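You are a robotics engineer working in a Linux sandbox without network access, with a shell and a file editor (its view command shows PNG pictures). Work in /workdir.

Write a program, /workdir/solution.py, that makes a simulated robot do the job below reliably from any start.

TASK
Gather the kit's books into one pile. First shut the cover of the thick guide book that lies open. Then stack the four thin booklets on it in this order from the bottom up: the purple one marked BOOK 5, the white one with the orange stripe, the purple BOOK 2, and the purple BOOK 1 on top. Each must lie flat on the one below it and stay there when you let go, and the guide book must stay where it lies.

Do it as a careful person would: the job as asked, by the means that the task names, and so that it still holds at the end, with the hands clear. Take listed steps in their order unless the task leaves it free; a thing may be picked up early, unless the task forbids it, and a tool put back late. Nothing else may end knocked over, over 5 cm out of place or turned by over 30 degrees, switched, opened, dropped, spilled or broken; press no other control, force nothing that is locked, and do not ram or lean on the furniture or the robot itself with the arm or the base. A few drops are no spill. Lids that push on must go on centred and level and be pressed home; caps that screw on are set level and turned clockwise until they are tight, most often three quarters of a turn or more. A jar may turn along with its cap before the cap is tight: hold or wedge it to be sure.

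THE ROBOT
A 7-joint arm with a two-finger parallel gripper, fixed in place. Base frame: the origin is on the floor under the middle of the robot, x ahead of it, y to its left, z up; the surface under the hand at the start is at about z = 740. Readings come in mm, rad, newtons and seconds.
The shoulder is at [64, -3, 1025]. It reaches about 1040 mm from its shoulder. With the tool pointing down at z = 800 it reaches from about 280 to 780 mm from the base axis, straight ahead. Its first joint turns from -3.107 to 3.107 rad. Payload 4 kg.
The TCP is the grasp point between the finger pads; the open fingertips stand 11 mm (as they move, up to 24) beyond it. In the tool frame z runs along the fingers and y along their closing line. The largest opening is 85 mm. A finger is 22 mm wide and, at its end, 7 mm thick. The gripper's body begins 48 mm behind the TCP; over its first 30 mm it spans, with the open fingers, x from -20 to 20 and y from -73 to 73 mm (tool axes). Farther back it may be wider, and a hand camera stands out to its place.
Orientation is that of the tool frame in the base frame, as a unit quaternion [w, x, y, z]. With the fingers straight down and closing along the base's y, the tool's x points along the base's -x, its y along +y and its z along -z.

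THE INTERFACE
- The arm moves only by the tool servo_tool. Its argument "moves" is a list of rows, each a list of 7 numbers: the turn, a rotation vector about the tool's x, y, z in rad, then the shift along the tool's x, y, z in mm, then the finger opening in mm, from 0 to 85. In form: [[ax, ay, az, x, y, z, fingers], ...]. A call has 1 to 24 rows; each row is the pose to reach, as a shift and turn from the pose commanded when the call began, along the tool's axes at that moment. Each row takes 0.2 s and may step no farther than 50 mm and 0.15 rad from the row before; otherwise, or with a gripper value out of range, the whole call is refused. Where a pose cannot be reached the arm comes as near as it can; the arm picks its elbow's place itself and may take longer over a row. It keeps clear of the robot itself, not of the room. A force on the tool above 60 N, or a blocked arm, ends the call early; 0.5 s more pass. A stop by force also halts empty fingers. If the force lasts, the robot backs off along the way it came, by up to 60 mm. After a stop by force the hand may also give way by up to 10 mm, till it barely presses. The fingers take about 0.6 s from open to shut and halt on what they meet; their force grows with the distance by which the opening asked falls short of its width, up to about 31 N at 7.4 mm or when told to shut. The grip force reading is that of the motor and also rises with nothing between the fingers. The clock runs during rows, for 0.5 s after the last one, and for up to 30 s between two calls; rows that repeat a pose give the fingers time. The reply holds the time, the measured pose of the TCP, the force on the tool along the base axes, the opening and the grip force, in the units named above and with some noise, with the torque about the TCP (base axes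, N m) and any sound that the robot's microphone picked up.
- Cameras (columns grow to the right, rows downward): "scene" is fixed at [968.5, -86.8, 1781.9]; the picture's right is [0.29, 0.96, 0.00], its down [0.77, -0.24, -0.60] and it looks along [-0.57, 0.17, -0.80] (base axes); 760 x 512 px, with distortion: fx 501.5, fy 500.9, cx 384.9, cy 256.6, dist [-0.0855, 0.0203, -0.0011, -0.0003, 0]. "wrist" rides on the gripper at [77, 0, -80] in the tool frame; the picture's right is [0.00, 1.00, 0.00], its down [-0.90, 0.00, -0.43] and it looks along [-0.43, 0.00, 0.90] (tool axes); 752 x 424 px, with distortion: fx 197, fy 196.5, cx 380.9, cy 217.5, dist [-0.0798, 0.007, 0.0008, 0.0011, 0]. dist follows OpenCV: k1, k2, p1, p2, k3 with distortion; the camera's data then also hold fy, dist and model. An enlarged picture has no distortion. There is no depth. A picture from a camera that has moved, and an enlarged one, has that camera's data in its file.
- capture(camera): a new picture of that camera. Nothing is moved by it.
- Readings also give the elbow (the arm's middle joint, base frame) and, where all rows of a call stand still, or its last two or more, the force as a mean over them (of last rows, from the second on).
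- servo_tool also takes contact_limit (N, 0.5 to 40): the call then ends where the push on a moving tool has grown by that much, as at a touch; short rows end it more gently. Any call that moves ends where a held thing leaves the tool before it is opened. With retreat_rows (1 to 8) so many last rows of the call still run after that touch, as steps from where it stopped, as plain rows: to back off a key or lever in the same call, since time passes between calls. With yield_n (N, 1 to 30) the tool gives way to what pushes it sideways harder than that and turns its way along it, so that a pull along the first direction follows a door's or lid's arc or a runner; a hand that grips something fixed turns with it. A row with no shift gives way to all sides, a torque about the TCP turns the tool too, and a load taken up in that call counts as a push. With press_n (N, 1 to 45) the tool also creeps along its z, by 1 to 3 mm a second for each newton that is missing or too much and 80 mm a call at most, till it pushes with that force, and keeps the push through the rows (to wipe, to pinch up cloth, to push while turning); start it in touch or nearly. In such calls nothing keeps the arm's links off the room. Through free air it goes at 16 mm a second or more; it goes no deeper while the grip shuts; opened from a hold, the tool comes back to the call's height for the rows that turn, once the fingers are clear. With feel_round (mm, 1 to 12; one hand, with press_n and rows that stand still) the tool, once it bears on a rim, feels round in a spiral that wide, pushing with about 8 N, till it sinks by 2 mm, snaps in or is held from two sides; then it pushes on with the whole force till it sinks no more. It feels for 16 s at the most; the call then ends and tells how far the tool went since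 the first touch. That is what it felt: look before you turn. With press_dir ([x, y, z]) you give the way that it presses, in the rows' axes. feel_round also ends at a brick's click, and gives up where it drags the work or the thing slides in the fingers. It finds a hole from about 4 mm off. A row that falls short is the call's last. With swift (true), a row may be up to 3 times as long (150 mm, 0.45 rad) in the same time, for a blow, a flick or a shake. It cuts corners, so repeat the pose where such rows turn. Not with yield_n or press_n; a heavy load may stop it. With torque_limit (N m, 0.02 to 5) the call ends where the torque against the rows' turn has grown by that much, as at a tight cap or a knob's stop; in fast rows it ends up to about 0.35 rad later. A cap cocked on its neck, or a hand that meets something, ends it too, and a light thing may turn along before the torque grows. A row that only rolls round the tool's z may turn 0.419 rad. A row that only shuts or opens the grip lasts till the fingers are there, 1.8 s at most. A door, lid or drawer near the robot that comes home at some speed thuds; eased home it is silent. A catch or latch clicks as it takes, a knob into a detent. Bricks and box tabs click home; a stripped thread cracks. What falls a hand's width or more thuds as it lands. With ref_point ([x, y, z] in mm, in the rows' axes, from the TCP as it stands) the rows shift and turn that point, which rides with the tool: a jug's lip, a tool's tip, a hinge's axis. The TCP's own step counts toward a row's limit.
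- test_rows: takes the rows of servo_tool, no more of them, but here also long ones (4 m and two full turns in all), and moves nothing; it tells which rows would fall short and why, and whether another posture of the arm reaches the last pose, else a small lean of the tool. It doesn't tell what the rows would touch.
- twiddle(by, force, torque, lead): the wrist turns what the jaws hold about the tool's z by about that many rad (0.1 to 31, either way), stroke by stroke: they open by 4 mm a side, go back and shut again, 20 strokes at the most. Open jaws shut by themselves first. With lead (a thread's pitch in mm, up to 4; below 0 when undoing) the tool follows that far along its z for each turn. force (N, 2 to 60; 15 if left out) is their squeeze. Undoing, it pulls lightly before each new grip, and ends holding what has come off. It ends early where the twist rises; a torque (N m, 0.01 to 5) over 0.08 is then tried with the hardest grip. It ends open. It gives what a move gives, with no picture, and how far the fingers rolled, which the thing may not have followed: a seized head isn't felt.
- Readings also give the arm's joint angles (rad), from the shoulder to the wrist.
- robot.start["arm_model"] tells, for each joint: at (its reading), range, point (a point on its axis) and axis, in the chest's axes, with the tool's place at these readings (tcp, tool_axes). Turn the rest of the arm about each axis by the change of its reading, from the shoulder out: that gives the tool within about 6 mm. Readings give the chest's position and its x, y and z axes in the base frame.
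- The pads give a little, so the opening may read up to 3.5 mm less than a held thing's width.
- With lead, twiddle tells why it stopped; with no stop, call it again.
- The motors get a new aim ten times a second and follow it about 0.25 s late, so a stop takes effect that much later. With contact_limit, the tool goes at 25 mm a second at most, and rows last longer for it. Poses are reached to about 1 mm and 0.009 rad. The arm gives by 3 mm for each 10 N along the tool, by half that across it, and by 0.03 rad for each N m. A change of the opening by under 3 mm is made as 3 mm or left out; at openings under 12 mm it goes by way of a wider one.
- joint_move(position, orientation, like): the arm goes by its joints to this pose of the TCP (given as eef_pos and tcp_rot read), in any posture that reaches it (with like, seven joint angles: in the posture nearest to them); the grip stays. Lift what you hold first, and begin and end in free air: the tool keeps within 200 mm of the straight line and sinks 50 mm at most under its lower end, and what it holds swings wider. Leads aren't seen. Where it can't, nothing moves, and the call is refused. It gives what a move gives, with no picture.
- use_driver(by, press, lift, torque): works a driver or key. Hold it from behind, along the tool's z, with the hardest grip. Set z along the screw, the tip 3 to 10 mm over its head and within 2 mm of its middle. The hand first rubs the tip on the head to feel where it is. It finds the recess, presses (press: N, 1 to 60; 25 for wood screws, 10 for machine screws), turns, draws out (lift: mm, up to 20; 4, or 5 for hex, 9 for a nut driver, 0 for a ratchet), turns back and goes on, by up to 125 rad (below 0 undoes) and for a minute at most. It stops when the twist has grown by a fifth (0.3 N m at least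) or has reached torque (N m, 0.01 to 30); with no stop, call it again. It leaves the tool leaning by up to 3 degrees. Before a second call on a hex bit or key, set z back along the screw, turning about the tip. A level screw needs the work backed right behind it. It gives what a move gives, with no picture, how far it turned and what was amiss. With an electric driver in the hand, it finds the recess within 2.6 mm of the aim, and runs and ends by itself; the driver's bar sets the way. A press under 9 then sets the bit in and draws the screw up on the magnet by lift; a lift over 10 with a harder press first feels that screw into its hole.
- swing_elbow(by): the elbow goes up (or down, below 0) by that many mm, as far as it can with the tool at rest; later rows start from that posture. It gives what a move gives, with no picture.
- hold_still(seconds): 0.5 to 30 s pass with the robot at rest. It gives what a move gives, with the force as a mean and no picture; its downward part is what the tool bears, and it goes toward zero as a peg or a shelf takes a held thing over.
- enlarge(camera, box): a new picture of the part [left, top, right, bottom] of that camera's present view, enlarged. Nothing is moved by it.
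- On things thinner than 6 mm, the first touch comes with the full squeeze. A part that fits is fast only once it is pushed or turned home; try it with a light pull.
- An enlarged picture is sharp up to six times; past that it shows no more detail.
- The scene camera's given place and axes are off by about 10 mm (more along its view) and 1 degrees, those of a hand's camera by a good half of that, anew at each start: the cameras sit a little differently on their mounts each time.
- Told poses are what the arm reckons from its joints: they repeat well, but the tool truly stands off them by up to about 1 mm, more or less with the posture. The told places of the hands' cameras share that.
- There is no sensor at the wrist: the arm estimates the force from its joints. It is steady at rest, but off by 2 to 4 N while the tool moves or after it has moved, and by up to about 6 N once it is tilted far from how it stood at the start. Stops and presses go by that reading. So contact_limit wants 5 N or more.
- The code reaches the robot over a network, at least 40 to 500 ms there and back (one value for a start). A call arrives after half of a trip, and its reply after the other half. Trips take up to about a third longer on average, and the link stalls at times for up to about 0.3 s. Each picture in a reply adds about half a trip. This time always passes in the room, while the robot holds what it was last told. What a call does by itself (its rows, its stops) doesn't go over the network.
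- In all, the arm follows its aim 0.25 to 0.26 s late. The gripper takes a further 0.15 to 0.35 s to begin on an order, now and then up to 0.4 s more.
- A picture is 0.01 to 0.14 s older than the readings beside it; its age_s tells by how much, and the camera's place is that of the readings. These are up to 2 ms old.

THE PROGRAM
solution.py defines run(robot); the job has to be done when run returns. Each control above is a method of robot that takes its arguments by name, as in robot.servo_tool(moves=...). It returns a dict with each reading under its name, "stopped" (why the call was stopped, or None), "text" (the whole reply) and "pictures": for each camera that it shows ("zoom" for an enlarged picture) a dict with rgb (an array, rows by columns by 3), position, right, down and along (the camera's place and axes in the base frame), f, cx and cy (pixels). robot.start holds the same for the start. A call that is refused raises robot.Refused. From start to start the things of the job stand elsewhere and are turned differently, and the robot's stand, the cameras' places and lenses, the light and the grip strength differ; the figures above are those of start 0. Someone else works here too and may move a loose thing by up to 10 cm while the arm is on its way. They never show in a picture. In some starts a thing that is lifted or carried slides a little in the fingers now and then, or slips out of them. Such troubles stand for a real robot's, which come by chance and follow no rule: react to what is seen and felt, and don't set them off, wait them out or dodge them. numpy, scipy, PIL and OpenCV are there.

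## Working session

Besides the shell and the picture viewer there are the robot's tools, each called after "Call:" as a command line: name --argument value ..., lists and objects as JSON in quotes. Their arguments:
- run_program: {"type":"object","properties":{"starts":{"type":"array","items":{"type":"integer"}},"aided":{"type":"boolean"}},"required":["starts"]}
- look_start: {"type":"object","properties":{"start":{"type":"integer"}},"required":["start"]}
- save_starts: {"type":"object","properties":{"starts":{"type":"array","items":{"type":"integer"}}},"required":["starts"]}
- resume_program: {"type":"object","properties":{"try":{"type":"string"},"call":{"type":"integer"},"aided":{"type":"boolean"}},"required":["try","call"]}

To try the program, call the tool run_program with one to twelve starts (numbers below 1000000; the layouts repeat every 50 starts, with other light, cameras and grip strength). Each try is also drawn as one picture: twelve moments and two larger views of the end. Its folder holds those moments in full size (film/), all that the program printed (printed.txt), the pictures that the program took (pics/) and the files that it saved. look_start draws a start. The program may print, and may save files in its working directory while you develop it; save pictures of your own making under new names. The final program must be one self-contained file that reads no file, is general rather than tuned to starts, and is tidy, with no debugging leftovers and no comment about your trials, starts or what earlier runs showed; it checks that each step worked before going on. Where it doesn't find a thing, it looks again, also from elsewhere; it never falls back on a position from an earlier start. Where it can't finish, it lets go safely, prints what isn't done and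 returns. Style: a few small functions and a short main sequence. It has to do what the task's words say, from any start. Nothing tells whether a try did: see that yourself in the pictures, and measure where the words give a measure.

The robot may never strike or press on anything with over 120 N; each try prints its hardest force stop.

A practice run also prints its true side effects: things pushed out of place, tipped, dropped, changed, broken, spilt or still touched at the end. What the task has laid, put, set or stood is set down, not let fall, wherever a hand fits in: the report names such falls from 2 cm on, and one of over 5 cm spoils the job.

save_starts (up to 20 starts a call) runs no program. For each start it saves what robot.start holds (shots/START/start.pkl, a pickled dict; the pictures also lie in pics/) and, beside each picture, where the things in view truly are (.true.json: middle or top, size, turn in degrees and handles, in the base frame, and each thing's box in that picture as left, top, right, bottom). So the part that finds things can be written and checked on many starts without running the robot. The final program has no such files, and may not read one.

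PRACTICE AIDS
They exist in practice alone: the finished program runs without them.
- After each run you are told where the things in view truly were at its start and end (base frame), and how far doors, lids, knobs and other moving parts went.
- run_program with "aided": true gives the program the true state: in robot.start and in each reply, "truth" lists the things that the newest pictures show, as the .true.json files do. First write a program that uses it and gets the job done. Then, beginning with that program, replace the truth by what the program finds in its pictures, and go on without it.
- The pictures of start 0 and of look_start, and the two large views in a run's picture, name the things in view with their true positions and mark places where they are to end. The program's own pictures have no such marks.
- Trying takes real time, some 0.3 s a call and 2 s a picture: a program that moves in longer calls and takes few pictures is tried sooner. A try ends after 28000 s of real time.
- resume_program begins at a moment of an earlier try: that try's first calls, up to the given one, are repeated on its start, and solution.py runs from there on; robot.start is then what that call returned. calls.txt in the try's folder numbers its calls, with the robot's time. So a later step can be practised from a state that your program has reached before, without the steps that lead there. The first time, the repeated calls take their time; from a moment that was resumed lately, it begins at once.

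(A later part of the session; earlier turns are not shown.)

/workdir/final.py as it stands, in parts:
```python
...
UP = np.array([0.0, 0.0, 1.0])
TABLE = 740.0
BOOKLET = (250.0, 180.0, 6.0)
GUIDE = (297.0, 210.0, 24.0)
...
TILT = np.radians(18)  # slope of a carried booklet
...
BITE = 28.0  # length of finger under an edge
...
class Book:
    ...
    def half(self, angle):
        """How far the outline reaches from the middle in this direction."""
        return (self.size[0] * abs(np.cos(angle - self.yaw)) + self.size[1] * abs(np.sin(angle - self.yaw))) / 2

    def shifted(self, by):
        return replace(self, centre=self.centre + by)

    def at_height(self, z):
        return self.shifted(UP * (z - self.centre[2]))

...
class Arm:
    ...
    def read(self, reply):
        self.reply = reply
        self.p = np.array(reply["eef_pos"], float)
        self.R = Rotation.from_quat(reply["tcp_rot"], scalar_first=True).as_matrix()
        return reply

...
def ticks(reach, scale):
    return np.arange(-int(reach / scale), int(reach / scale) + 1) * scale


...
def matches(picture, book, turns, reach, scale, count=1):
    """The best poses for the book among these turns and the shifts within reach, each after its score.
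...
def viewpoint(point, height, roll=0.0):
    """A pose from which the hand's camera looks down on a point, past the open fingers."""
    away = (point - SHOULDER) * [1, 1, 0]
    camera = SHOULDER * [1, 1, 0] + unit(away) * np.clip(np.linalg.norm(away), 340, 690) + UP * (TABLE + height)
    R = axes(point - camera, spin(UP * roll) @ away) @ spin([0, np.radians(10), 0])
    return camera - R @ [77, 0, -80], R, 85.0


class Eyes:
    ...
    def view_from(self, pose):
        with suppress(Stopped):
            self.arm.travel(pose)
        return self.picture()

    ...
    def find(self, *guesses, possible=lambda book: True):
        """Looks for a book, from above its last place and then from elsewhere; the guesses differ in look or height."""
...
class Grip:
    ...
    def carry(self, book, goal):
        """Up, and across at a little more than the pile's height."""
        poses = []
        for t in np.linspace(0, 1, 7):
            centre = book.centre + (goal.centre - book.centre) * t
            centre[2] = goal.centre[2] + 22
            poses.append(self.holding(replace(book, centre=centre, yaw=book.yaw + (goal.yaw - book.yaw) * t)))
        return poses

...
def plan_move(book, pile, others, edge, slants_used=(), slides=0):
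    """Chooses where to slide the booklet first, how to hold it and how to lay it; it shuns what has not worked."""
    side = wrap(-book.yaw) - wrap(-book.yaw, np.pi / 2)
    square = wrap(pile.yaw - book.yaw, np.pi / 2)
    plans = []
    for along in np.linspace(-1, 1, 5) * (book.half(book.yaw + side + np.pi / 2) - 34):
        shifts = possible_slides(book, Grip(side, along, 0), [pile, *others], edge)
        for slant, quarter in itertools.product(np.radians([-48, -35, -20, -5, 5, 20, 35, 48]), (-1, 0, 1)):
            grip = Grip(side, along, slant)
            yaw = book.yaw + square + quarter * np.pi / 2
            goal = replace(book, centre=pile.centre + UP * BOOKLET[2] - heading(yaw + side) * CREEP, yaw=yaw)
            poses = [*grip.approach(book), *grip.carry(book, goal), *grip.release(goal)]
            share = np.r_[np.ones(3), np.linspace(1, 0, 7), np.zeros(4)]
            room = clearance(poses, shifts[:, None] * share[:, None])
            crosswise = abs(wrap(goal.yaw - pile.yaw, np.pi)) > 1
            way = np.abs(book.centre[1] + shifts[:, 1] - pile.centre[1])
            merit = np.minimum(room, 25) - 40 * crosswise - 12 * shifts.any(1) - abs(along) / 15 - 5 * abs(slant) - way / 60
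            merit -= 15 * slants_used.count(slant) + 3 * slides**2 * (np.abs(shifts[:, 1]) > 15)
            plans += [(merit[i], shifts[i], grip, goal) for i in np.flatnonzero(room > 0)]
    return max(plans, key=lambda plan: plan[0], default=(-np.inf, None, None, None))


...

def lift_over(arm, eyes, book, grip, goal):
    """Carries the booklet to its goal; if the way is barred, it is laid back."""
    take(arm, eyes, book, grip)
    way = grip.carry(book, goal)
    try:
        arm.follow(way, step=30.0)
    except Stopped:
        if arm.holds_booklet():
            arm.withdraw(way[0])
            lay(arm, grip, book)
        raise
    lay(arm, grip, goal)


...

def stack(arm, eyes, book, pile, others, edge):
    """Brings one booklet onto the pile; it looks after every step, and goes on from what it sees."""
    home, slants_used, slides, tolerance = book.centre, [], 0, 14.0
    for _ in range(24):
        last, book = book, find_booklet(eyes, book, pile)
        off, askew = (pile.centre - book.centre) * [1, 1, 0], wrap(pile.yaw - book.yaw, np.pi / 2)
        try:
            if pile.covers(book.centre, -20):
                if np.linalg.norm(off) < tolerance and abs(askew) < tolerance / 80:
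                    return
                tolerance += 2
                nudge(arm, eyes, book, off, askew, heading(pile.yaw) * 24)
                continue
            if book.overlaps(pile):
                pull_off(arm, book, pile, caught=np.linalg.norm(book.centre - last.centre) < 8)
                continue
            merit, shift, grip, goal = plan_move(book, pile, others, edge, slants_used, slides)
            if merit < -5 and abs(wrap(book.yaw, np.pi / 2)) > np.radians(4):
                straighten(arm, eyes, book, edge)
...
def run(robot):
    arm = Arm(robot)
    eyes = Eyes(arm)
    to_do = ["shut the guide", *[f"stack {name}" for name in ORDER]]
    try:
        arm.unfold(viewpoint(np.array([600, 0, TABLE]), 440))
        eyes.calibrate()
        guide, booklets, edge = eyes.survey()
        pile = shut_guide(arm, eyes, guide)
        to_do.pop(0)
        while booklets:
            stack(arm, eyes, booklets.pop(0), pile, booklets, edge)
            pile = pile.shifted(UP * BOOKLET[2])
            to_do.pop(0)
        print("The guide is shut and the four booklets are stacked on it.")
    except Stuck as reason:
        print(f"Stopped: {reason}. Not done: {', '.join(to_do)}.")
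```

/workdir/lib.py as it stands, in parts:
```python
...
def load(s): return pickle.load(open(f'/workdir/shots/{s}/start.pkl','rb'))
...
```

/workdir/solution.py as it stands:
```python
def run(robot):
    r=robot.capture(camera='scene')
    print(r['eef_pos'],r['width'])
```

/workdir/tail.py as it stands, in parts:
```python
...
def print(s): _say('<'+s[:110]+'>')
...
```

```bash
cd /workdir; python - <<'E'
s=open('final.py').read()
old='''        """Up, and across at a little more than the pile's height."""
        poses = []
        for t in np.linspace(0, 1, 7):
            centre = book.centre + (goal.centre - book.centre) * t
            centre[2] = goal.centre[2] + 22
'''
new='''        """Up, and across so high that the low corner clears the pile even if the booklet swivels in the fingers."""
        normal = book.yaw + self.side
        depth, aside = 2 * book.half(normal) - BITE, book.half(normal + np.pi / 2) + abs(self.along)
        poses = []
        for t in np.linspace(0, 1, 7):
            centre = book.centre + (goal.centre - book.centre) * t
            centre[2] = goal.centre[2] + 32 + (np.hypot(depth, aside) - depth) * np.sin(TILT)
'''
assert old in s; s=s.replace(old,new)
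old="np.linspace(-1, 1, 5) * (book.half"; assert old in s; s=s.replace(old,"np.linspace(-1, 1, 7) * (book.half")
old="- abs(along) / 15 -"; assert old in s; s=s.replace(old,"- (along / 22)**2 -")
old='''def stack(arm, eyes, book, pile, others, edge):
    """Brings one booklet onto the pile; it looks after every step, and goes on from what it sees."""
'''
new='''def find_pile(eyes, pile):
    """The pile as it lies now; the guide is looked for only if its rim does not show round the booklets."""
    guide = pile.at_height(TABLE + GUIDE[2])
    if matches(eyes.view_from(viewpoint(guide.centre, 340)), guide, ticks(3, 1.5), (9, 9), 1.5)[0][0] > 0.15:
        return pile
    print("The guide has left its place.")
    return eyes.find(guide).at_height(pile.centre[2])


def stack(arm, eyes, book, pile, others, edge):
    """Brings one booklet onto the pile and returns the new pile; it looks after every step, and goes on from there."""
'''
assert old in s; s=s.replace(old,new)
old='''abs(askew) < tolerance / 80:
                    return
'''
new='''abs(askew) < tolerance / 80:
                    return pile.shifted(UP * BOOKLET[2])
'''
assert old in s; s=s.replace(old,new)
old='''                lift_over(arm, eyes, book, grip, goal)
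                book = goal
'''
new='''                lift_over(arm, eyes, book, grip, goal)
                book, pile = goal, find_pile(eyes, pile)
'''
assert old in s; s=s.replace(old,new)
old='''            stack(arm, eyes, booklets.pop(0), pile, booklets, edge)
            pile = pile.shifted(UP * BOOKLET[2])
'''
new='''            pile = stack(arm, eyes, booklets.pop(0), pile, booklets, edge)
'''
assert old in s; s=s.replace(old,new)
open('final.py','w').write(s)
E
OMP_NUM_THREADS=1 python offl2.py > my/plan_v4.txt; cat my/plan_v4.txt | cut -c1-170
```

```text
0 e280 cov m34 tw0.9 tip1.5 | STR(-19) a0 g-48 t-89 m25 M3| a0 g-48 t-89 m25 M3| a0 g-48 t-89 m25 M3| a0 g-48 t-89 m25 M3| 23s
1 e330 cov m40 tw1.5 tip1.4 | a-19 g48 t-2 m35 M4| STR(-22) a-19 g48 t0 m31 M5| a-19 g48 t0 m34 M5| a-19 g48 t0 m34 M5| 24s
2 e380 cov m42 tw1.1 tip1.3 | a-91 g48 t-0 m9 M-29| a0 g-5 t-91 m25 M4| a0 g-5 t-91 m25 M4| a0 g-5 t-91 m25 M4| 20s
3 e330 cov m40 tw1.5 tip1.4 | STR(-33) a30 g-48 t-90 m27 M2| a-19 g48 t0 m34 M5| a-19 g48 t0 m34 M5| a-19 g48 t0 m34 M5| 24s
4 e380 cov m43 tw1.8 tip1.2 | a0 g35 t0 m26 M6| a0 g48 t3 m51 M5| a-19 g35 t1 m34 M6| a0 g35 t0 m26 M6| 19s
5 e330 cov m40 tw1.5 tip1.4 | a-19 g48 t0 m34 M5| a0 g-35 t-92 m26 M3| a-19 g48 t0 m34 M5| a-19 g48 t0 m34 M5| 18s
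6 e330 cov m40 tw1.5 tip1.4 | a-19 g48 t0 m34 M5| a0 g48 t-5 m28 M5| a-19 g48 t0 m34 M5| a-19 g48 t0 m34 M5| 18s
7 e380 cov m34 tw1.1 tip1.6 | a-91 g48 t12 m32 M-13| a0 g-5 t-78 m25 M4| a0 g-5 t-78 m25 M4| a0 g-5 t-78 m25 M4| 19s
8 e380 cov m37 tw1.6 tip1.3 | STR(-35) a0 g-48 t-90 m29 M3| a0 g48 t0 m34 M5| a0 g48 t0 m34 M5| a0 g48 t0 m34 M5| 22s
9 e380 cov m43 tw1.8 tip1.2 | a30 g-48 t-89 m15 M-9| a0 g35 t0 m26 M6| a0 g35 t0 m26 M6| a0 g35 t0 m26 M6| 19s
10 e280 cov m36 tw1.5 tip1.3 | a-19 g48 t0 m26 M5| a-19 g48 t0 m24 M4| a-19 g48 t0 m26 M5| a-19 g48 t0 m26 M5| 18s
11 e330 cov m30 tw1.4 tip1.5 | a-37 g48 t-8 m34 M2| a-37 g48 t-11 m35 M2| a-56 g48 t0 m23 M-3| a-56 g48 t0 m23 M-3| 18s
12 e280 cov m39 tw1.3 tip1.4 | a0 g35 t-1 m29 M5| a0 g-48 t-80 m26 M2| a0 g-48 t-82 m25 M1| a0 g-48 t-82 m25 M1| 20s
13 e280 cov m31 tw1.0 tip1.5 | a0 g-35 t-78 m25 M4| a0 g-48 t-91 m25 M2| a0 g-48 t-91 m25 M2| a0 g-48 t-93 m25 M-1| 20s
14 e380 cov m37 tw1.6 tip1.3 | a30 g-48 t-92 m16 M-7| a0 g48 t0 m34 M5| a0 g48 t0 m34 M5| a0 g48 t0 m34 M5| 19s
15 e330 cov m40 tw1.5 tip1.4 | a-19 g48 t0 m27 M4| a-19 g48 t0 m34 M5| a-19 g48 t0 m34 M5| a-19 g48 t0 m34 M5| 19s
16 e330 cov m30 tw1.4 tip1.5 | a-56 g48 t0 m23 M-3| a0 g-35 t-86 m26 M5| a-56 g48 t0 m23 M-3| a-56 g48 t0 m23 M-3| 18s
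17 e280 cov m36 tw1.5 tip1.3 | STR(-38) a30 g-48 t-90 m25 M1| a-19 g48 t0 m26 M5| a-19 g48 t0 m26 M5| a-19 g48 t0 m26 M5| 24s
18 e280 cov m53 tw1.4 tip1.3 | a-19 g35 t0 m35 M6| STR(-11) a0 g-48 t-90 m25 M2| a-19 g35 t0 m35 M6| a-19 g48 t4 m37 M4| 24s
19 e380 cov m40 tw1.3 tip1.4 | a0 g-48 t-92 m25 M2| a0 g-20 t-99 m26 M2| a0 g-5 t-94 m25 M2| a0 g-5 t-94 m25 M2| 18s
20 e330 cov m40 tw1.5 tip1.4 | a30 g-48 t-90 m32 M2| a-19 g48 t0 m34 M5| a-19 g48 t0 m34 M5| a-19 g48 t0 m34 M5| 18s
21 e280 cov m36 tw1.5 tip1.3 | STR(-36) a-19 g48 t0 m24 M4| a-19 g48 t0 m26 M5| a-19 g48 t0 m26 M5| a-19 g48 t0 m26 M5| 24s
22 e380 cov m43 tw1.8 tip1.2 | a-19 g48 t8 m27 M4| a0 g35 t0 m26 M6| a0 g35 t0 m26 M6| a0 g35 t0 m26 M6| 19s
23 e330 cov m30 tw1.4 tip1.5 | a-56 g48 t0 m23 M-3| a-56 g48 t-6 m35 M-2| a-56 g48 t0 m23 M-3| a-56 g48 t0 m23 M-3| 19s
24 e330 cov m32 tw1.3 tip1.3 | a-30 g48 t1 m47 M2| a0 g-35 t-86 m29 M2| a0 g-35 t-86 m29 M2| a0 g-35 t-86 m29 M2| 20s
25 e280 cov m37 tw1.2 tip1.5 | a-56 g48 t-4 m24 M-2| a-56 g48 t0 m15 M-11| a-56 g48 t0 m15 M-11| a-56 g48 t0 m15 M-11| 18s
26 e330 cov m40 tw1.5 tip1.4 | a-19 g48 t0 m34 M5| STR(-35) a-19 g48 t0 m27 M4| a-19 g48 t0 m34 M5| a-19 g48 t0 m34 M5| 23s
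27 e280 cov m52 tw0.8 tip1.4 | a0 g-48 t-88 m25 M4| a0 g-48 t-91 m25 M-0| a0 g-48 t-88 m25 M4| a0 g-48 t-94 m24 M-4| 18s
28 e380 cov m37 tw1.6 tip1.3 | a0 g-35 t-77 m30 M5| a0 g48 t0 m34 M5| a0 g48 t0 m34 M5| a0 g48 t0 m34 M5| 20s
29 e380 cov m50 tw1.9 tip1.2 | a0 g5 t-12X m65 M-32| a0 g5 t-19 m72 M7| a0 g-20 t-102 m27 M-1| a0 g-20 t-102 m27 M-1| 19s
30 e280 cov m53 tw1.4 tip1.3 | STR(-36) a91 g-48 t-90 m25 M-14| a-19 g35 t0 m35 M6| a-19 g35 t0 m35 M6| a-19 g35 t0 m35 M6| 23s
31 e330 cov m35 tw0.9 tip1.6 | STR(-37) a0 g-48 t-102 m28 M3| a0 g-35 t-100 m29 M3| a0 g-35 t-102 m29 M3| a0 g-35 t-102 m29 M3| 23s
32 e330 cov m40 tw1.5 tip1.4 | a-56 g48 t5 m26 M-1| a-19 g48 t0 m34 M5| a-19 g48 t0 m34 M5| a-19 g48 t0 m34 M5| 18s
33 e330 cov m40 tw1.5 tip1.4 | STR(-33) a30 g-48 t-90 m33 M2| a-19 g48 t0 m34 M5| a-19 g48 t0 m34 M5| a-19 g48 t0 m34 M5| 23s
34 e280 cov m37 tw1.2 tip1.5 | a-56 g48 t0 m15 M-11| a0 g-48 t-93 m25 M-0| a-56 g48 t0 m15 M-11| a-56 g48 t0 m15 M-11| 19s
35 e280 cov m36 tw1.5 tip1.3 | STR(-36) a-37 g48 t0 m35 M2| a-19 g48 t0 m26 M5| a-19 g48 t0 m26 M5| a-19 g48 t0 m26 M5| 22s
36 e280 cov m36 tw1.5 tip1.3 | STR(-35) a-19 g48 t0 m24 M4| a-19 g48 t0 m26 M5| a-19 g48 t0 m26 M5| a-19 g48 t0 m26 M5| 23s
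37 e280 cov m36 tw1.5 tip1.3 | STR(-38) a30 g-48 t-90 m25 M2| a-19 g48 t0 m26 M5| a-19 g48 t0 m26 M5| a-19 g48 t0 m26 M5| 20s
38 e330 cov m47 tw1.6 tip1.3 | a-19 g35 t0 m37 M6| a-19 g48 t6 m37 M4| a-19 g35 t0 m37 M6| a-19 g35 t0 m37 M6| 18s
39 e280 cov m35 tw0.9 tip1.4 | STR(-9) a0 g-48 t-89 m25 M4| a0 g-48 t-89 m25 M4| a0 g-48 t-89 m25 M4| a0 g-48 t-89 m25 M4| 16s
```

```bash
cd /workdir; cat final.py tail.py > solution.py
```

```text
(no output)
```

Call:
run_program --starts '[159,209,102,107,130,214,125,134,129,110]'

```text
start 159: the program ran to its end; ended at 407 s after 168 calls; force stops 0; side effects: none; picture: runs/050_start159/film.png
truly, at the start (base frame, mm): guide book cover middle [500.0, -530.0, 772.0], turned to 175.0 degrees (shut 0.0, open 175.0); plan booklet middle [478.0, -14.0, 743.0], turned 179.0 degrees; assembly guide book middle [500.0, -320.0, 751.0], turned 90.0 degrees; plan booklet middle [490.0, 240.0, 743.0], turned -90.0 degrees; plan booklet middle [490.0, 430.0, 743.0], turned -90.0 degrees; plan booklet middle [490.0, 620.0, 743.0], turned -90.0 degrees
truly, at the end (base frame, mm): guide book cover middle [500.0, -320.0, 763.0], turned to -0.0 degrees (shut 0.0, open 175.0); plan booklet middle [502.0, -325.0, 767.0], turned 91.0 degrees; assembly guide book middle [500.0, -320.0, 751.0], turned 90.0 degrees; plan booklet middle [510.0, -320.0, 773.0], turned -90.0 degrees; plan booklet middle [503.0, -321.0, 778.0], turned -90.0 degrees; plan booklet middle [504.0, -319.0, 784.0], turned -89.0 degrees; finished parts tray middle [720.0, -190.0, 754.0], turned -90.0 degrees; plate cleaner spray trigger middle [850.0, -240.0, 920.0], turned to -0.0 degrees (shut 0.0, open 20.0); sponge middle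 [715.0, -35.0, 756.0]
truly, parts that move: guide book cover turns from 0 (shut) to 175 (open) degrees: 175 at the start, -0 to 175 on the way, -0 at the end; plate cleaner spray trigger turns from 0 (shut) to 20 (open) degrees: -0 at the start, -0 to -0 on the way, -0 at the end; parts scale tare button slides from 0 (shut) to 2 (open) mm: -0 at the start, -0 to -0 on the way, -0 at the end
UNFOLD n7 edge 379.7 err[-5  6 10] [0 0 0] [0 0 0] 
5: [-2 0 0] slide -53 20 [4 -3 0] lift a30 s-48 t-89 [2 -14 0^] 
t: [0 2 0] slide -29 -350 [3 8 10] lift a0 s35 t-10 [18 0 0^] 
2: [0 0 0] slide -30 -540 [3 8 5] lift a0 s35 t-5 [12 -0 0^] 
1: [0 0 0] slide -30 -730 [2 6 -2] lift a-19 s35 t2 [23 2 1^] NUDGE -14 -2 -1 [-12 0 -1^] <The guide is shut and the four booklets are stacked on it.> t406 elbow 1018 j3 2.1

start 209: the program ran to its end; ended at 409 s after 160 calls; force stops 0; side effects: none; picture: runs/050_start209/film.png
truly, at the start (base frame, mm): guide book cover middle [500.0, -530.0, 772.0], turned to 175.0 degrees (shut 0.0, open 175.0); plan booklet middle [478.0, -14.0, 743.0], turned 179.0 degrees; assembly guide book middle [500.0, -320.0, 751.0], turned 90.0 degrees; plan booklet middle [490.0, 240.0, 743.0], turned -90.0 degrees; plan booklet middle [490.0, 430.0, 743.0], turned -90.0 degrees; plan booklet middle [490.0, 620.0, 743.0], turned -90.0 degrees
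truly, at the end (base frame, mm): guide book cover middle [500.0, -320.0, 763.0], turned to -0.0 degrees (shut 0.0, open 175.0); plan booklet middle [505.0, -316.0, 767.0], turned 89.0 degrees; assembly guide book middle [500.0, -320.0, 751.0], turned 90.0 degrees; plan booklet middle [507.0, -319.0, 773.0], turned -89.0 degrees; plan booklet middle [499.0, -321.0, 778.0], turned -90.0 degrees; plan booklet middle [492.0, -320.0, 784.0], turned -90.0 degrees; finished parts tray middle [720.0, -190.0, 754.0], turned -90.0 degrees; plate cleaner spray trigger middle [850.0, -240.0, 920.0], turned to -0.0 degrees (shut 0.0, open 20.0); sponge middle [715.0, -35.0, 756.0]
truly, parts that move: guide book cover turns from 0 (shut) to 175 (open) degrees: 175 at the start, -0 to 175 on the way, -0 at the end; plate cleaner spray trigger turns from 0 (shut) to 20 (open) degrees: -0 at the start, -0 to -0 on the way, -0 at the end; parts scale tare button slides from 0 (shut) to 2 (open) mm: -0 at the start, -0 to -0 on the way, -0 at the end; dryer dial turns from -45 (shut) to 45 (open) degrees: -45 at the start, -45 to -45 on the way, -45 at the end
UNFOLD n7 edge 380.9 err[ 3  2 -1] [-2 0 0] [2 0 0] 
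5: [0 0 0] slide -52 20 [0 -2 0] lift a30 s-48 t-89 UNFOLD [-2 -4 -1^] 
t: [0 0 0] slide -28 -350 [0 3 0] lift a-19 s35 t0 [10 0 0^] 
2: [0 2 0] slide -29 -540 [-4 12 0] lift a-19 s35 t0 [6 -0 0^] 
1: [0 0 0] slide -29 -730 [2 4 -2] lift a0 s48 t2 [-2 0 0^] <The guide is shut and the four booklets are stacked on it.> t407 elbow 1030 j3 2.0

start 102: the program ran to its end; ended at 517 s after 212 calls; force stops 0; side effects: done tray was pushed out of place; tool tray was pushed out of place; sponge was pushed out of place; picture: runs/050_start102/film.png
truly, at the start (base frame, mm): guide book cover middle [256.0, -237.0, 772.0], turned to 175.0 degrees (shut 0.0, open 175.0); plan booklet middle [468.0, 61.0, 743.0], turned 179.0 degrees; assembly guide book middle [466.0, -242.0, 751.0], turned -1.0 degrees; plan booklet middle [490.0, 340.0, 743.0], turned -90.0 degrees; plan booklet middle [490.0, 530.0, 743.0], turned -90.0 degrees; plan booklet middle [490.0, 720.0, 743.0], turned -90.0 degrees
truly, at the end (base frame, mm): guide book cover middle [466.0, -243.0, 763.0], turned to -0.0 degrees (shut 0.0, open 175.0); plan booklet middle [423.0, -163.0, 767.0], turned -132.0 degrees; assembly guide book middle [466.0, -243.0, 751.0], turned -1.0 degrees; plan booklet middle [468.0, -244.0, 773.0], turned 178.0 degrees; plan booklet middle [464.0, -249.0, 778.0], turned 179.0 degrees; plan booklet middle [463.0, -245.0, 784.0], turned 178.0 degrees; plate cleaner spray trigger middle [850.0, -140.0, 920.0], turned to -0.0 degrees (shut 0.0, open 20.0)
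truly, parts that move: guide book cover turns from 0 (shut) to 175 (open) degrees: 175 at the start, -0 to 175 on the way, -0 at the end; plate cleaner spray trigger turns from 0 (shut) to 20 (open) degrees: -0 at the start, -0 to -0 on the way, -0 at the end; foot block jaw slides from 0 (shut) to 3 (open) mm: 3 at the start, 3 to 3 on the way, 3 at the end; parts scale tare button slides from 0 (shut) to 2 (open) mm: -0 at the start, -0 to -0 on the way, -0 at the end
UNFOLD n7 edge 380.4 err[5 0 0] [-2 2 0] [0 -2 0] 
5: [0 0 0] slide -40 -10 [2 -2 2] lift a-91 s48 t-2 [4 2 1^] 
t: [0 0 0] slide -28 -160 [2 2 1] lift a19 s-20 t-92 [114 12 62^] PULL [-2 108 1^] PULL [8 110 -8] PULL [20 34 -12] NUDGE -179 -0 -42 [-140 16 17] lift a-37 s-35 t-60 [-6 -22 -4^] NUDGE 6 13 4 [8 12 3^] 
2: [0 -2 0] slide -28 -350 [2 2 0] lift a0 s-20 t-91 [-4 -15 0^] 
1: [2 -2 0] slide -29 -540 [-2 4 0] lift a0 s-20 t-91 [-4 -10 -1^] <The guide is shut and the four booklets are stacked on it.> t514 elbow 1116 j3 1.2

start 107: the program ran to its end; ended at 441 s after 184 calls; force stops 0; side effects: none; picture: runs/050_start107/film.png
truly, at the start (base frame, mm): guide book cover middle [277.0, -320.0, 772.0], turned to 175.0 degrees (shut 0.0, open 175.0); plan booklet middle [494.0, 33.0, 743.0], turned -180.0 degrees; assembly guide book middle [482.0, -276.0, 751.0], turned 12.0 degrees; plan booklet middle [490.0, 290.0, 743.0], turned -90.0 degrees; plan booklet middle [490.0, 480.0, 743.0], turned -90.0 degrees; plan booklet middle [490.0, 670.0, 743.0], turned -90.0 degrees
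truly, at the end (base frame, mm): guide book cover middle [482.0, -278.0, 763.0], turned to -0.0 degrees (shut 0.0, open 175.0); plan booklet middle [474.0, -280.0, 767.0], turned -166.0 degrees; assembly guide book middle [482.0, -278.0, 751.0], turned 13.0 degrees; plan booklet middle [478.0, -275.0, 773.0], turned -167.0 degrees; plan booklet middle [479.0, -279.0, 778.0], turned -167.0 degrees; plan booklet middle [480.0, -284.0, 784.0], turned -168.0 degrees; finished parts tray middle [720.0, -140.0, 754.0], turned -90.0 degrees; plate cleaner spray trigger middle [850.0, -190.0, 920.0], turned to -0.0 degrees (shut 0.0, open 20.0); sponge middle [715.0, 15.0, 756.0]
truly, parts that move: guide book cover turns from 0 (shut) to 175 (open) degrees: 175 at the start, -0 to 175 on the way, -0 at the end; plate cleaner spray trigger turns from 0 (shut) to 20 (open) degrees: -0 at the start, -0 to -0 on the way, -0 at the end; foot block jaw slides from 0 (shut) to 3 (open) mm: 3 at the start, 3 to 3 on the way, 3 at the end; parts scale tare button slides from 0 (shut) to 2 (open) mm: -0 at the start, -0 to -0 on the way, -0 at the end
UNFOLD ? n7 edge 380.5 err[-9  1 15] [-2 0 -1] <cover: it has been moved> [0 0 0] [-2 -2 0] 
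5: [0 -3 0] slide -70 0 [0 -2 0] lift a-91 s48 t12 [2 0 2^] 
t: [0 -2 0] slide -30 -110 [0 0 0] lift a0 s-20 t-78 <white booklet: the fingers have missed it> [62 -72 0] slide -62 10 [0 2 0] lift a0 s-35 t-78 [0 -5 0^] 
2: [0 -4 0] slide -31 -300 [0 4 0] lift a0 s-20 t-78 [0 -10 0^] 
1: [0 0 0] slide -31 -420 [-4 -2 1] lift a19 s-5 t-79 [0 -15 -0^] <The guide is shut and the four booklets are stacked on it.> t439 elbow 1055 j3 1.6

start 130: the program ran to its end; ended at 420 s after 165 calls; force stops 0; side effects: none; picture: runs/050_start130/film.png
truly, at the start (base frame, mm): guide book cover middle [400.0, -530.0, 772.0], turned to 175.0 degrees (shut 0.0, open 175.0); plan booklet middle [416.0, -55.0, 743.0], turned 13.0 degrees; assembly guide book middle [400.0, -320.0, 751.0], turned 90.0 degrees; plan booklet middle [390.0, 240.0, 743.0], turned -90.0 degrees; plan booklet middle [390.0, 430.0, 743.0], turned -90.0 degrees; plan booklet middle [390.0, 620.0, 743.0], turned -90.0 degrees
truly, at the end (base frame, mm): guide book cover middle [400.0, -320.0, 763.0], turned to -0.0 degrees (shut 0.0, open 175.0); plan booklet middle [399.0, -319.0, 767.0], turned -92.0 degrees; assembly guide book middle [400.0, -320.0, 751.0], turned 90.0 degrees; plan booklet middle [408.0, -320.0, 773.0], turned -89.0 degrees; plan booklet middle [397.0, -322.0, 778.0], turned -90.0 degrees; plan booklet middle [394.0, -321.0, 784.0], turned -90.0 degrees; finished parts tray middle [620.0, -190.0, 754.0], turned -90.0 degrees; plate cleaner spray trigger middle [750.0, -240.0, 920.0], turned to -0.0 degrees (shut 0.0, open 20.0); sponge middle [615.0, -35.0, 756.0]
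truly, parts that move: guide book cover turns from 0 (shut) to 175 (open) degrees: 175 at the start, -0 to 175 on the way, -0 at the end; plate cleaner spray trigger turns from 0 (shut) to 20 (open) degrees: -0 at the start, -0 to -0 on the way, -0 at the end; parts scale tare button slides from 0 (shut) to 2 (open) mm: -0 at the start, -0 to -0 on the way, -0 at the end; foot block jaw slides from 0 (shut) to 3 (open) mm: 3 at the start, 3 to 3 on the way, 3 at the end; dryer dial turns from -45 (shut) to 45 (open) degrees: -45 at the start, -45 to -45 on the way, -45 at the end
UNFOLD n7 edge 282.2 err[ 5 -1 -8] [-2 0 0] [2 -2 0] 
5: [0 0 0] NUDGE -90 -0 -14 [-86 0 -14] slide -3 50 [0 -4 0] lift a91 s-48 t-90 [-2 -6 -2^] 
t: [0 2 0] slide -28 -350 [2 2 0] lift a-19 s35 t0 [15 0 0^] 
2: [0 0 0] slide -28 -540 [-2 2 -2] lift a0 s48 t2 [5 -2 0^] 
1: [0 2 0] slide -28 -730 [0 2 -2] lift a0 s48 t2 [2 0 0^] <The guide is shut and the four booklets are stacked on it.> t418 elbow 1075 j3 1.2

start 214: the program ran to its end; ended at 391 s after 157 calls; force stops 0; side effects: none; picture: runs/050_start214/film.png
truly, at the start (base frame, mm): guide book cover middle [500.0, -480.0, 772.0], turned to 175.0 degrees (shut 0.0, open 175.0); plan booklet middle [529.0, 1.0, 743.0], turned -178.0 degrees; assembly guide book middle [500.0, -270.0, 751.0], turned 90.0 degrees; plan booklet middle [490.0, 290.0, 743.0], turned -90.0 degrees; plan booklet middle [490.0, 480.0, 743.0], turned -90.0 degrees; plan booklet middle [490.0, 670.0, 743.0], turned -90.0 degrees
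truly, at the end (base frame, mm): guide book cover middle [500.0, -270.0, 763.0], turned to -0.0 degrees (shut 0.0, open 175.0); plan booklet middle [501.0, -269.0, 767.0], turned 89.0 degrees; assembly guide book middle [500.0, -270.0, 751.0], turned 90.0 degrees; plan booklet middle [499.0, -272.0, 773.0], turned -90.0 degrees; plan booklet middle [497.0, -273.0, 778.0], turned -91.0 degrees; plan booklet middle [496.0, -272.0, 784.0], turned -90.0 degrees; finished parts tray middle [720.0, -140.0, 754.0], turned -90.0 degrees; plate cleaner spray trigger middle [850.0, -190.0, 920.0], turned to -0.0 degrees (shut 0.0, open 20.0); sponge middle [715.0, 15.0, 756.0]
truly, parts that move: guide book cover turns from 0 (shut) to 175 (open) degrees: 175 at the start, -0 to 175 on the way, -0 at the end; plate cleaner spray trigger turns from 0 (shut) to 20 (open) degrees: -0 at the start, -0 to -0 on the way, -0 at the end; foot block jaw slides from 0 (shut) to 3 (open) mm: 3 at the start, 3 to 3 on the way, 3 at the end; parts scale tare button slides from 0 (shut) to 2 (open) mm: -0 at the start, -0 to -0 on the way, -0 at the end
UNFOLD ? n7 edge 378.7 err[5 8 4] [-2 0 0] [2 0 0] 
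5: [2 -2 -0] slide -106 50 [0 0 0] lift a30 s-48 t-92 [2 -6 0^] 
t: [0 0 0] slide -33 -350 [-2 2 0] lift a0 s48 t0 [6 -2 0^] 
2: [0 2 0] slide -33 -540 [0 2 0] lift a0 s48 t0 [4 -2 0^] 
1: [0 0 0] slide -33 -730 [2 6 -2] lift a-19 s48 t2 [4 -2 0^] <The guide is shut and the four booklets are stacked on it.> t389 elbow 1023 j3 1.8

start 125: the program ran to its end; ended at 482 s after 180 calls; force stops 0; side effects: none; picture: runs/050_start125/film.png
truly, at the start (base frame, mm): guide book cover middle [400.0, -430.0, 772.0], turned to 175.0 degrees (shut 0.0, open 175.0); plan booklet middle [389.0, 100.0, 743.0], turned -86.0 degrees; assembly guide book middle [400.0, -220.0, 751.0], turned 90.0 degrees; plan booklet middle [390.0, 340.0, 743.0], turned -90.0 degrees; plan booklet middle [390.0, 530.0, 743.0], turned -90.0 degrees; plan booklet middle [390.0, 720.0, 743.0], turned -90.0 degrees
truly, at the end (base frame, mm): guide book cover middle [400.0, -220.0, 763.0], turned to -0.0 degrees (shut 0.0, open 175.0); plan booklet middle [398.0, -222.0, 767.0], turned -90.0 degrees; assembly guide book middle [400.0, -220.0, 751.0], turned 90.0 degrees; plan booklet middle [406.0, -225.0, 773.0], turned -92.0 degrees; plan booklet middle [400.0, -223.0, 778.0], turned -90.0 degrees; plan booklet middle [397.0, -219.0, 784.0], turned -89.0 degrees; finished parts tray middle [620.0, -90.0, 754.0], turned -90.0 degrees; plate cleaner spray trigger middle [750.0, -140.0, 920.0], turned to -0.0 degrees (shut 0.0, open 20.0); sponge middle [615.0, 65.0, 756.0]
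truly, parts that move: guide book cover turns from 0 (shut) to 175 (open) degrees: 175 at the start, -0 to 175 on the way, -0 at the end; plate cleaner spray trigger turns from 0 (shut) to 20 (open) degrees: -0 at the start, -0 to -0 on the way, -0 at the end; parts scale tare button slides from 0 (shut) to 2 (open) mm: -0 at the start, -0 to -0 on the way, -0 at the end; foot block jaw slides from 0 (shut) to 3 (open) mm: 3 at the start, 3 to 3 on the way, 3 at the end; orange pulley bearing slides from 0 (shut) to 6 (open) mm: 0 at the start, 0 to 0 on the way, 0 at the end
UNFOLD n7 edge 281.5 err[-5 -3  7] [0 0 0] [0 0 0] 
5: [0 0 0] slide -33 -100 [2 5 10] lift a-19 s48 t-14 [6 -2 0^] 
t: [2 0 0] slide -30 -350 <white booklet: it has been moved> [30 -66 -2] slide -58 -280 [-2 0 -1] slide -1 70 [5 -35 3] slide -5 -40 [0 3 0] lift a-56 s48 t-0 [15 -6 -2^] 
2: [2 2 0] slide -30 -540 [0 0 0] lift a-56 s48 t0 [8 -4 0^] 
1: [2 0 0] slide -30 -730 [3 2 -1] lift a-56 s48 t1 [5 2 2^] <The guide is shut and the four booklets are stacked on it.> t479 elbow 1138 j3 1.2

start 134: the program ran to its end; ended at 400 s after 165 calls; force stops 0; side effects: none; picture: runs/050_start134/film.png
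truly, at the start (base frame, mm): guide book cover middle [400.0, -430.0, 772.0], turned to 175.0 degrees (shut 0.0, open 175.0); plan booklet middle [390.0, 40.0, 743.0], turned -90.0 degrees; assembly guide book middle [400.0, -220.0, 751.0], turned 90.0 degrees; plan booklet middle [374.0, 289.0, 743.0], turned 3.0 degrees; plan booklet middle [390.0, 530.0, 743.0], turned -90.0 degrees; plan booklet middle [390.0, 720.0, 743.0], turned -90.0 degrees; short steel rod middle [566.0, 225.0, 745.0], turned -55.0 degrees; short steel rod middle [587.0, 211.0, 745.0], turned 162.0 degrees; clamp thumb screw middle [700.0, 228.0, 798.0], turned -90.0 degrees; large steel nut middle [591.0, 348.0, 747.0], turned -76.0 degrees; short steel rod middle [635.0, 233.0, 745.0], turned -5.0 degrees
truly, at the end (base frame, mm): guide book cover middle [400.0, -220.0, 763.0], turned to -0.0 degrees (shut 0.0, open 175.0); plan booklet middle [403.0, -219.0, 767.0], turned -89.0 degrees; assembly guide book middle [400.0, -220.0, 751.0], turned 90.0 degrees; plan booklet middle [399.0, -227.0, 773.0], turned -89.0 degrees; plan booklet middle [410.0, -217.0, 778.0], turned -88.0 degrees; plan booklet middle [398.0, -225.0, 784.0], turned -180.0 degrees; finished parts tray middle [620.0, -90.0, 754.0], turned -90.0 degrees; sponge middle [615.0, 65.0, 756.0]
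truly, parts that move: guide book cover turns from 0 (shut) to 175 (open) degrees: 175 at the start, -0 to 175 on the way, -0 at the end; parts scale tare button slides from 0 (shut) to 2 (open) mm: -0 at the start, -0 to -0 on the way, -0 at the end; plate cleaner spray trigger turns from 0 (shut) to 20 (open) degrees: -0 at the start, -0 to -0 on the way, -0 at the end
UNFOLD ? n7 edge 278.0 err[-7 -5  1] [-2 2 0] [2 -2 0] 
5: [-2 0 0] slide -29 -50 <BOOK 5: it has been moved> [22 -36 6] slide -57 0 [0 0 -0] lift a-56 s48 t-5 [12 4 0^] 
t: [-2 0 0] slide -49 0 [2 0 -2] lift a0 s-48 t-91 [-4 -15 1^] 
2: [0 2 0] slide -31 -530 [0 4 0] lift a-56 s48 t0 [18 4 2^] 
1: [-2 0 0] slide -31 -720 [0 4 -2] lift a56 s-48 t-88 [-4 -12 0^] <The guide is shut and the four booklets are stacked on it.> t398 elbow 1060 j3 1.2

start 129: the program ran to its end; ended at 436 s after 167 calls; force stops 0; side effects: none; picture: runs/050_start129/film.png
truly, at the start (base frame, mm): guide book cover middle [285.0, -522.0, 772.0], turned to 175.0 degrees (shut 0.0, open 175.0); plan booklet middle [490.0, -260.0, 743.0], turned -90.0 degrees; assembly guide book middle [490.0, -565.0, 751.0], turned -12.0 degrees; plan booklet middle [484.0, -12.0, 743.0], turned -173.0 degrees; plan booklet middle [490.0, 230.0, 743.0], turned -90.0 degrees; plan booklet middle [490.0, 420.0, 743.0], turned -90.0 degrees; sponge middle [715.0, -235.0, 756.0]
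truly, at the end (base frame, mm): guide book cover middle [490.0, -566.0, 763.0], turned to -0.0 degrees (shut 0.0, open 175.0); plan booklet middle [498.0, -566.0, 767.0], turned -102.0 degrees; assembly guide book middle [490.0, -566.0, 751.0], turned -12.0 degrees; plan booklet middle [486.0, -565.0, 773.0], turned 168.0 degrees; plan booklet middle [488.0, -568.0, 778.0], turned 168.0 degrees; plan booklet middle [489.0, -566.0, 784.0], turned 168.0 degrees; finished parts tray middle [720.0, -390.0, 754.0], turned -90.0 degrees; plate cleaner spray trigger middle [850.0, -440.0, 920.0], turned to -0.0 degrees (shut 0.0, open 20.0); sponge middle [715.0, -235.0, 756.0]
truly, parts that move: guide book cover turns from 0 (shut) to 175 (open) degrees: 175 at the start, -0 to 175 on the way, -0 at the end; parts scale tare button slides from 0 (shut) to 2 (open) mm: -0 at the start, -0 to -0 on the way, -0 at the end; plate cleaner spray trigger turns from 0 (shut) to 20 (open) degrees: -0 at the start, -0 to -0 on the way, -0 at the end; foot block jaw slides from 0 (shut) to 3 (open) mm: 3 at the start, 3 to 3 on the way, 3 at the end
UNFOLD n7 edge 381.0 err[ 5 10  2] [0 0 0] [0 0 0] 
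5: [-2 0 0] slide -28 -30 [3 2 0] lift a0 s5 t-12 [18 -2 0^] 
t: [0 0 0] slide -58 -240 [13 120 -5] slide -12 -120 [6 126 -2] lift a0 s35 t-12 [5 -2 0^] 
2: [0 0 0] slide -28 -50 [0 0 0] lift a0 s-20 t-102 [-2 -12 -0^] 
1: [-2 0 0] slide -28 -240 [2 5 0] lift a0 s-20 t-102 [-3 -8 0^] <The guide is shut and the four booklets are stacked on it.> t434 elbow 1084 j3 1.3

start 110: the program ran to its end; ended at 427 s after 176 calls; force stops 0; side effects: none; picture: runs/050_start110/film.png
truly, at the start (base frame, mm): guide book cover middle [400.0, -480.0, 772.0], turned to 175.0 degrees (shut 0.0, open 175.0); plan booklet middle [390.0, -10.0, 743.0], turned -90.0 degrees; assembly guide book middle [400.0, -270.0, 751.0], turned 90.0 degrees; plan booklet middle [401.0, 242.0, 743.0], turned 90.0 degrees; plan booklet middle [390.0, 480.0, 743.0], turned -90.0 degrees; plan booklet middle [390.0, 670.0, 743.0], turned -90.0 degrees
truly, at the end (base frame, mm): guide book cover middle [400.0, -270.0, 763.0], turned to -0.0 degrees (shut 0.0, open 175.0); plan booklet middle [403.0, -267.0, 767.0], turned -89.0 degrees; assembly guide book middle [400.0, -270.0, 751.0], turned 90.0 degrees; plan booklet middle [404.0, -270.0, 773.0], turned 91.0 degrees; plan booklet middle [413.0, -272.0, 778.0], turned -89.0 degrees; plan booklet middle [411.0, -272.0, 784.0], turned -90.0 degrees; finished parts tray middle [620.0, -140.0, 754.0], turned -90.0 degrees; plate cleaner spray trigger middle [750.0, -190.0, 920.0], turned to -0.0 degrees (shut 0.0, open 20.0); sponge middle [615.0, 15.0, 756.0]
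truly, parts that move: guide book cover turns from 0 (shut) to 175 (open) degrees: 175 at the start, -0 to 175 on the way, -0 at the end; plate cleaner spray trigger turns from 0 (shut) to 20 (open) degrees: -0 at the start, -0 to -0 on the way, -0 at the end; parts scale tare button slides from 0 (shut) to 2 (open) mm: -0 at the start, -0 to -0 on the way, -0 at the end; foot block jaw slides from 0 (shut) to 3 (open) mm: 3 at the start, 3 to 3 on the way, 3 at the end
UNFOLD ? n7 edge 282.9 err[-2  5  8] [-2 -2 0] [2 0 0] 
5: [0 -2 0] slide -27 -50 [6 5 10] lift a19 s48 t-10 [10 5 1^] 
t: [2 0 0] slide -40 -300 [-2 0 -1] lift a-37 s48 t1 [14 0 1^] 
2: [0 0 0] slide -27 -540 [0 5 -2] lift a-37 s48 t2 [14 0 1^] 
1: [0 0 0] slide -27 -730 ? [8 643 0+++] slide -8 -640 [2 6 -1] lift a-37 s48 t1 [20 -2 0^] <The guide is shut and the four booklets are stacked on it.> t425 elbow 1119 j3 2.1
```

```bash
cd /workdir; ls runs/050_start102/film; python - <<'E'
import pickle,numpy as np
np.set_printoptions(precision=2,suppress=True,linewidth=200)
J=pickle.load(open('runs/050_start102/joints.pkl','rb'))
for j in J:
    if 170<j[1]<260: print(j[0][:28].ljust(28),'%.1f'%j[1],np.round(j[2]),np.array(j[4]),np.round(j[5]),j[6],j[7],j[8])
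E
```

```text
00_0s.png
01_22s.png
02_73s.png
03_99s.png
04_128s.png
05_156s.png
06_207s.png
07_245s.png
08_305s.png
09_361s.png
10_446s.png
11_517s.png
travel<view_from             172.2 [ 376. -229.  939.] [-0.88  0.38 -0.13  1.78 -0.16  1.07 -0.64] [ 155. -122. 1416.] None 85.2 [1.3, 2.5, 2.0]
travel<view_from             176.1 [ 410. -211.  988.] [-0.79  0.2  -0.29  1.87  0.08  0.91 -0.07] [ 112.  -61. 1438.] None 85.2 [1.9, 0.5, -0.4]
travel<view_from             177.7 [ 401. -210.  988.] [-0.81  0.18 -0.29  1.89  0.06  0.9  -0.05] [ 105.  -56. 1439.] None 85.2 [0.8, 0.9, 0.0]
travel<view_from             183.9 [441. 301. 987.] [ 0.16  0.45 -0.74  1.62  0.38  1.03 -0.33] [ 239.   22. 1405.] None 85.2 [1.4, 1.5, -1.2]
travel<feel_top              189.1 [488. 339. 859.] [ 0.34  0.83 -0.62  1.39  0.5   1.08 -0.37] [ 351.   96. 1313.] None 0.0 [1.0, 1.6, 2.1]
feel_top<drag                190.2 [490. 340. 783.] [ 0.36  0.93 -0.55  1.45  0.55  0.92 -0.41] [ 375.  114. 1279.] None 0.0 [1.6, 0.2, -0.6]
touch_down<feel_top          192.1 [488. 339. 769.] [ 0.37  0.95 -0.54  1.46  0.56  0.89 -0.41] [ 379.  117. 1273.] stopped in row 6: the force on the tool changed by as much as was asked; the commanded pose now lies on the row's line, as far along as the tool got 0.0 [2.4, 0.6, 0.6]
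drag<slide                   195.0 [463. 184. 770.] [ 0.07  0.79 -0.53  1.85  0.62  0.66 -0.3 ] [ 356.   15. 1323.] None 0.0 [2.6, 5.1, 10.2]
withdraw<rise                196.5 [461. 180. 856.] [-0.01  0.64 -0.64  1.79  0.48  0.87 -0.18] [ 308.   -8. 1365.] None 0.0 [0.3, -0.4, -0.1]
travel<view_from             198.6 [404. 154. 987.] [-0.25  0.18 -0.78  1.94  0.18  0.91 -0.18] [ 126.  -24. 1440.] None 85.2 [0.8, 1.7, 0.7]
travel<take                  207.4 [324. 127. 886.] [ 0.4   0.65 -0.93  2.17  0.97  1.38  0.57] [ 296.   90. 1362.] None 85.2 [1.0, 1.7, 1.0]
travel<take                  211.9 [322. 202. 879.] [ 0.92  0.95 -0.9   2.36  1.31  1.73  1.44] [ 273.  266. 1272.] None 85.2 [-0.2, 1.3, -0.2]
take<lift_over               213.0 [322. 202. 790.] [ 1.    1.22 -0.73  2.33  1.48  1.7   1.24] [ 278.  327. 1174.] None 85.2 [1.0, 4.1, 1.1]
take<lift_over               215.4 [372. 186. 760.] [ 0.87  1.27 -0.62  2.33  1.68  1.68  1.26] [ 323.  303. 1151.] None 85.2 [-1.5, 4.1, 1.4]
take<lift_over               218.3 [357. 196. 818.] [ 1.1   1.23 -0.52  2.27  1.45  1.74  1.33] [ 246.  349. 1169.] None 48.0 [1.1, 4.1, -0.2]
take<lift_over               219.6 [357. 196. 818.] [ 1.1   1.23 -0.52  2.27  1.45  1.74  1.33] [ 246.  349. 1168.] None 6.0 [0.6, 4.0, 0.9]
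lift_over<g                  224.6 [ 481. -129.  888.] [ 0.13  1.08 -0.24  1.45  1.    1.8   2.08] [ 427.   43. 1226.] None 7.2 [-0.6, 0.6, -0.1]
lay<lift_over                226.7 [ 482. -130.  848.] [ 0.14  1.16 -0.22  1.42  1.    1.77  2.03] [ 442.   49. 1193.] None 6.5 [0.8, -1.7, 2.0]
lay<lift_over                229.2 [ 482. -129.  848.] [ 0.14  1.15 -0.23  1.42  1.    1.76  2.04] [ 441.   47. 1197.] None 48.4 [1.3, 0.3, 0.8]
withdraw<lay                 230.9 [ 478. -126.  810.] [ 0.07  1.08 -0.28  1.53  0.97  1.55  1.9 ] [ 430.   20. 1224.] None 48.4 [0.9, -0.9, -0.6]
withdraw<lay                 233.0 [479. -86. 811.] [ 0.13  1.1  -0.3   1.48  0.93  1.6   1.89] [ 431.   44. 1218.] None 48.4 [0.0, 0.6, 1.2]
withdraw<lay                 234.5 [478. -87. 912.] [ 0.11  0.91 -0.34  1.5   0.9   1.73  2.  ] [ 388.   30. 1286.] None 48.4 [0.1, 1.5, 1.0]
travel<view_from             240.0 [ 415. -175.  948.] [-0.33  0.35  0.01  1.78  0.18  1.08  0.52] [ 195.  -52. 1420.] None 85.2 [2.0, 1.3, 0.8]
travel<view_from             243.5 [ 410. -210.  988.] [-0.42  0.18  0.15  1.88 -0.05  0.91  0.06] [ 126.  -35. 1439.] None 85.2 [1.2, 1.6, -0.6]
travel<view_from             245.2 [ 410. -203.  988.] [-0.4   0.17  0.15  1.89 -0.03  0.91  0.03] [ 124.  -33. 1439.] None 85.2 [-0.1, 1.8, 0.6]
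travel<feel_top              249.1 [ 574. -243.  889.] [-0.38  0.74  0.12  1.27 -0.09  1.13  0.06] [ 323. -112. 1334.] None 0.0 [0.5, 1.6, -0.6]
feel_top<pull_off            250.2 [ 575. -243.  813.] [-0.39  0.84  0.11  1.35 -0.1   0.95  0.07] [ 349. -124. 1305.] None 0.0 [1.5, 1.7, 1.8]
touch_down<feel_top          252.0 [ 575. -244.  797.] [-0.39  0.86  0.1   1.36 -0.1   0.92  0.07] [ 355. -126. 1297.] stopped in row 6: the force on the tool changed by as much as was asked; the commanded pose now lies on the row's line, as far along as the tool got 0.0 [0.8, 2.1, 2.7]
pull_off<g                   257.3 [ 576. -138.  796.] [-0.19  0.8   0.12  1.52 -0.1   0.82 -0.1 ] [ 355.  -61. 1319.] None 0.0 [2.1, -5.6, 11.1]
withdraw<rise                258.8 [ 574. -134.  879.] [-0.18  0.68  0.13  1.45 -0.09  1.02 -0.11] [ 318.  -53. 1353.] None 0.0 [2.7, 0.9, 0.0]
withdraw<rise                259.8 [ 576. -138.  885.] [-0.18  0.67  0.13  1.44 -0.08  1.04 -0.12] [ 317.  -52. 1354.] None 0.0 [1.5, 0.1, -0.9]
```

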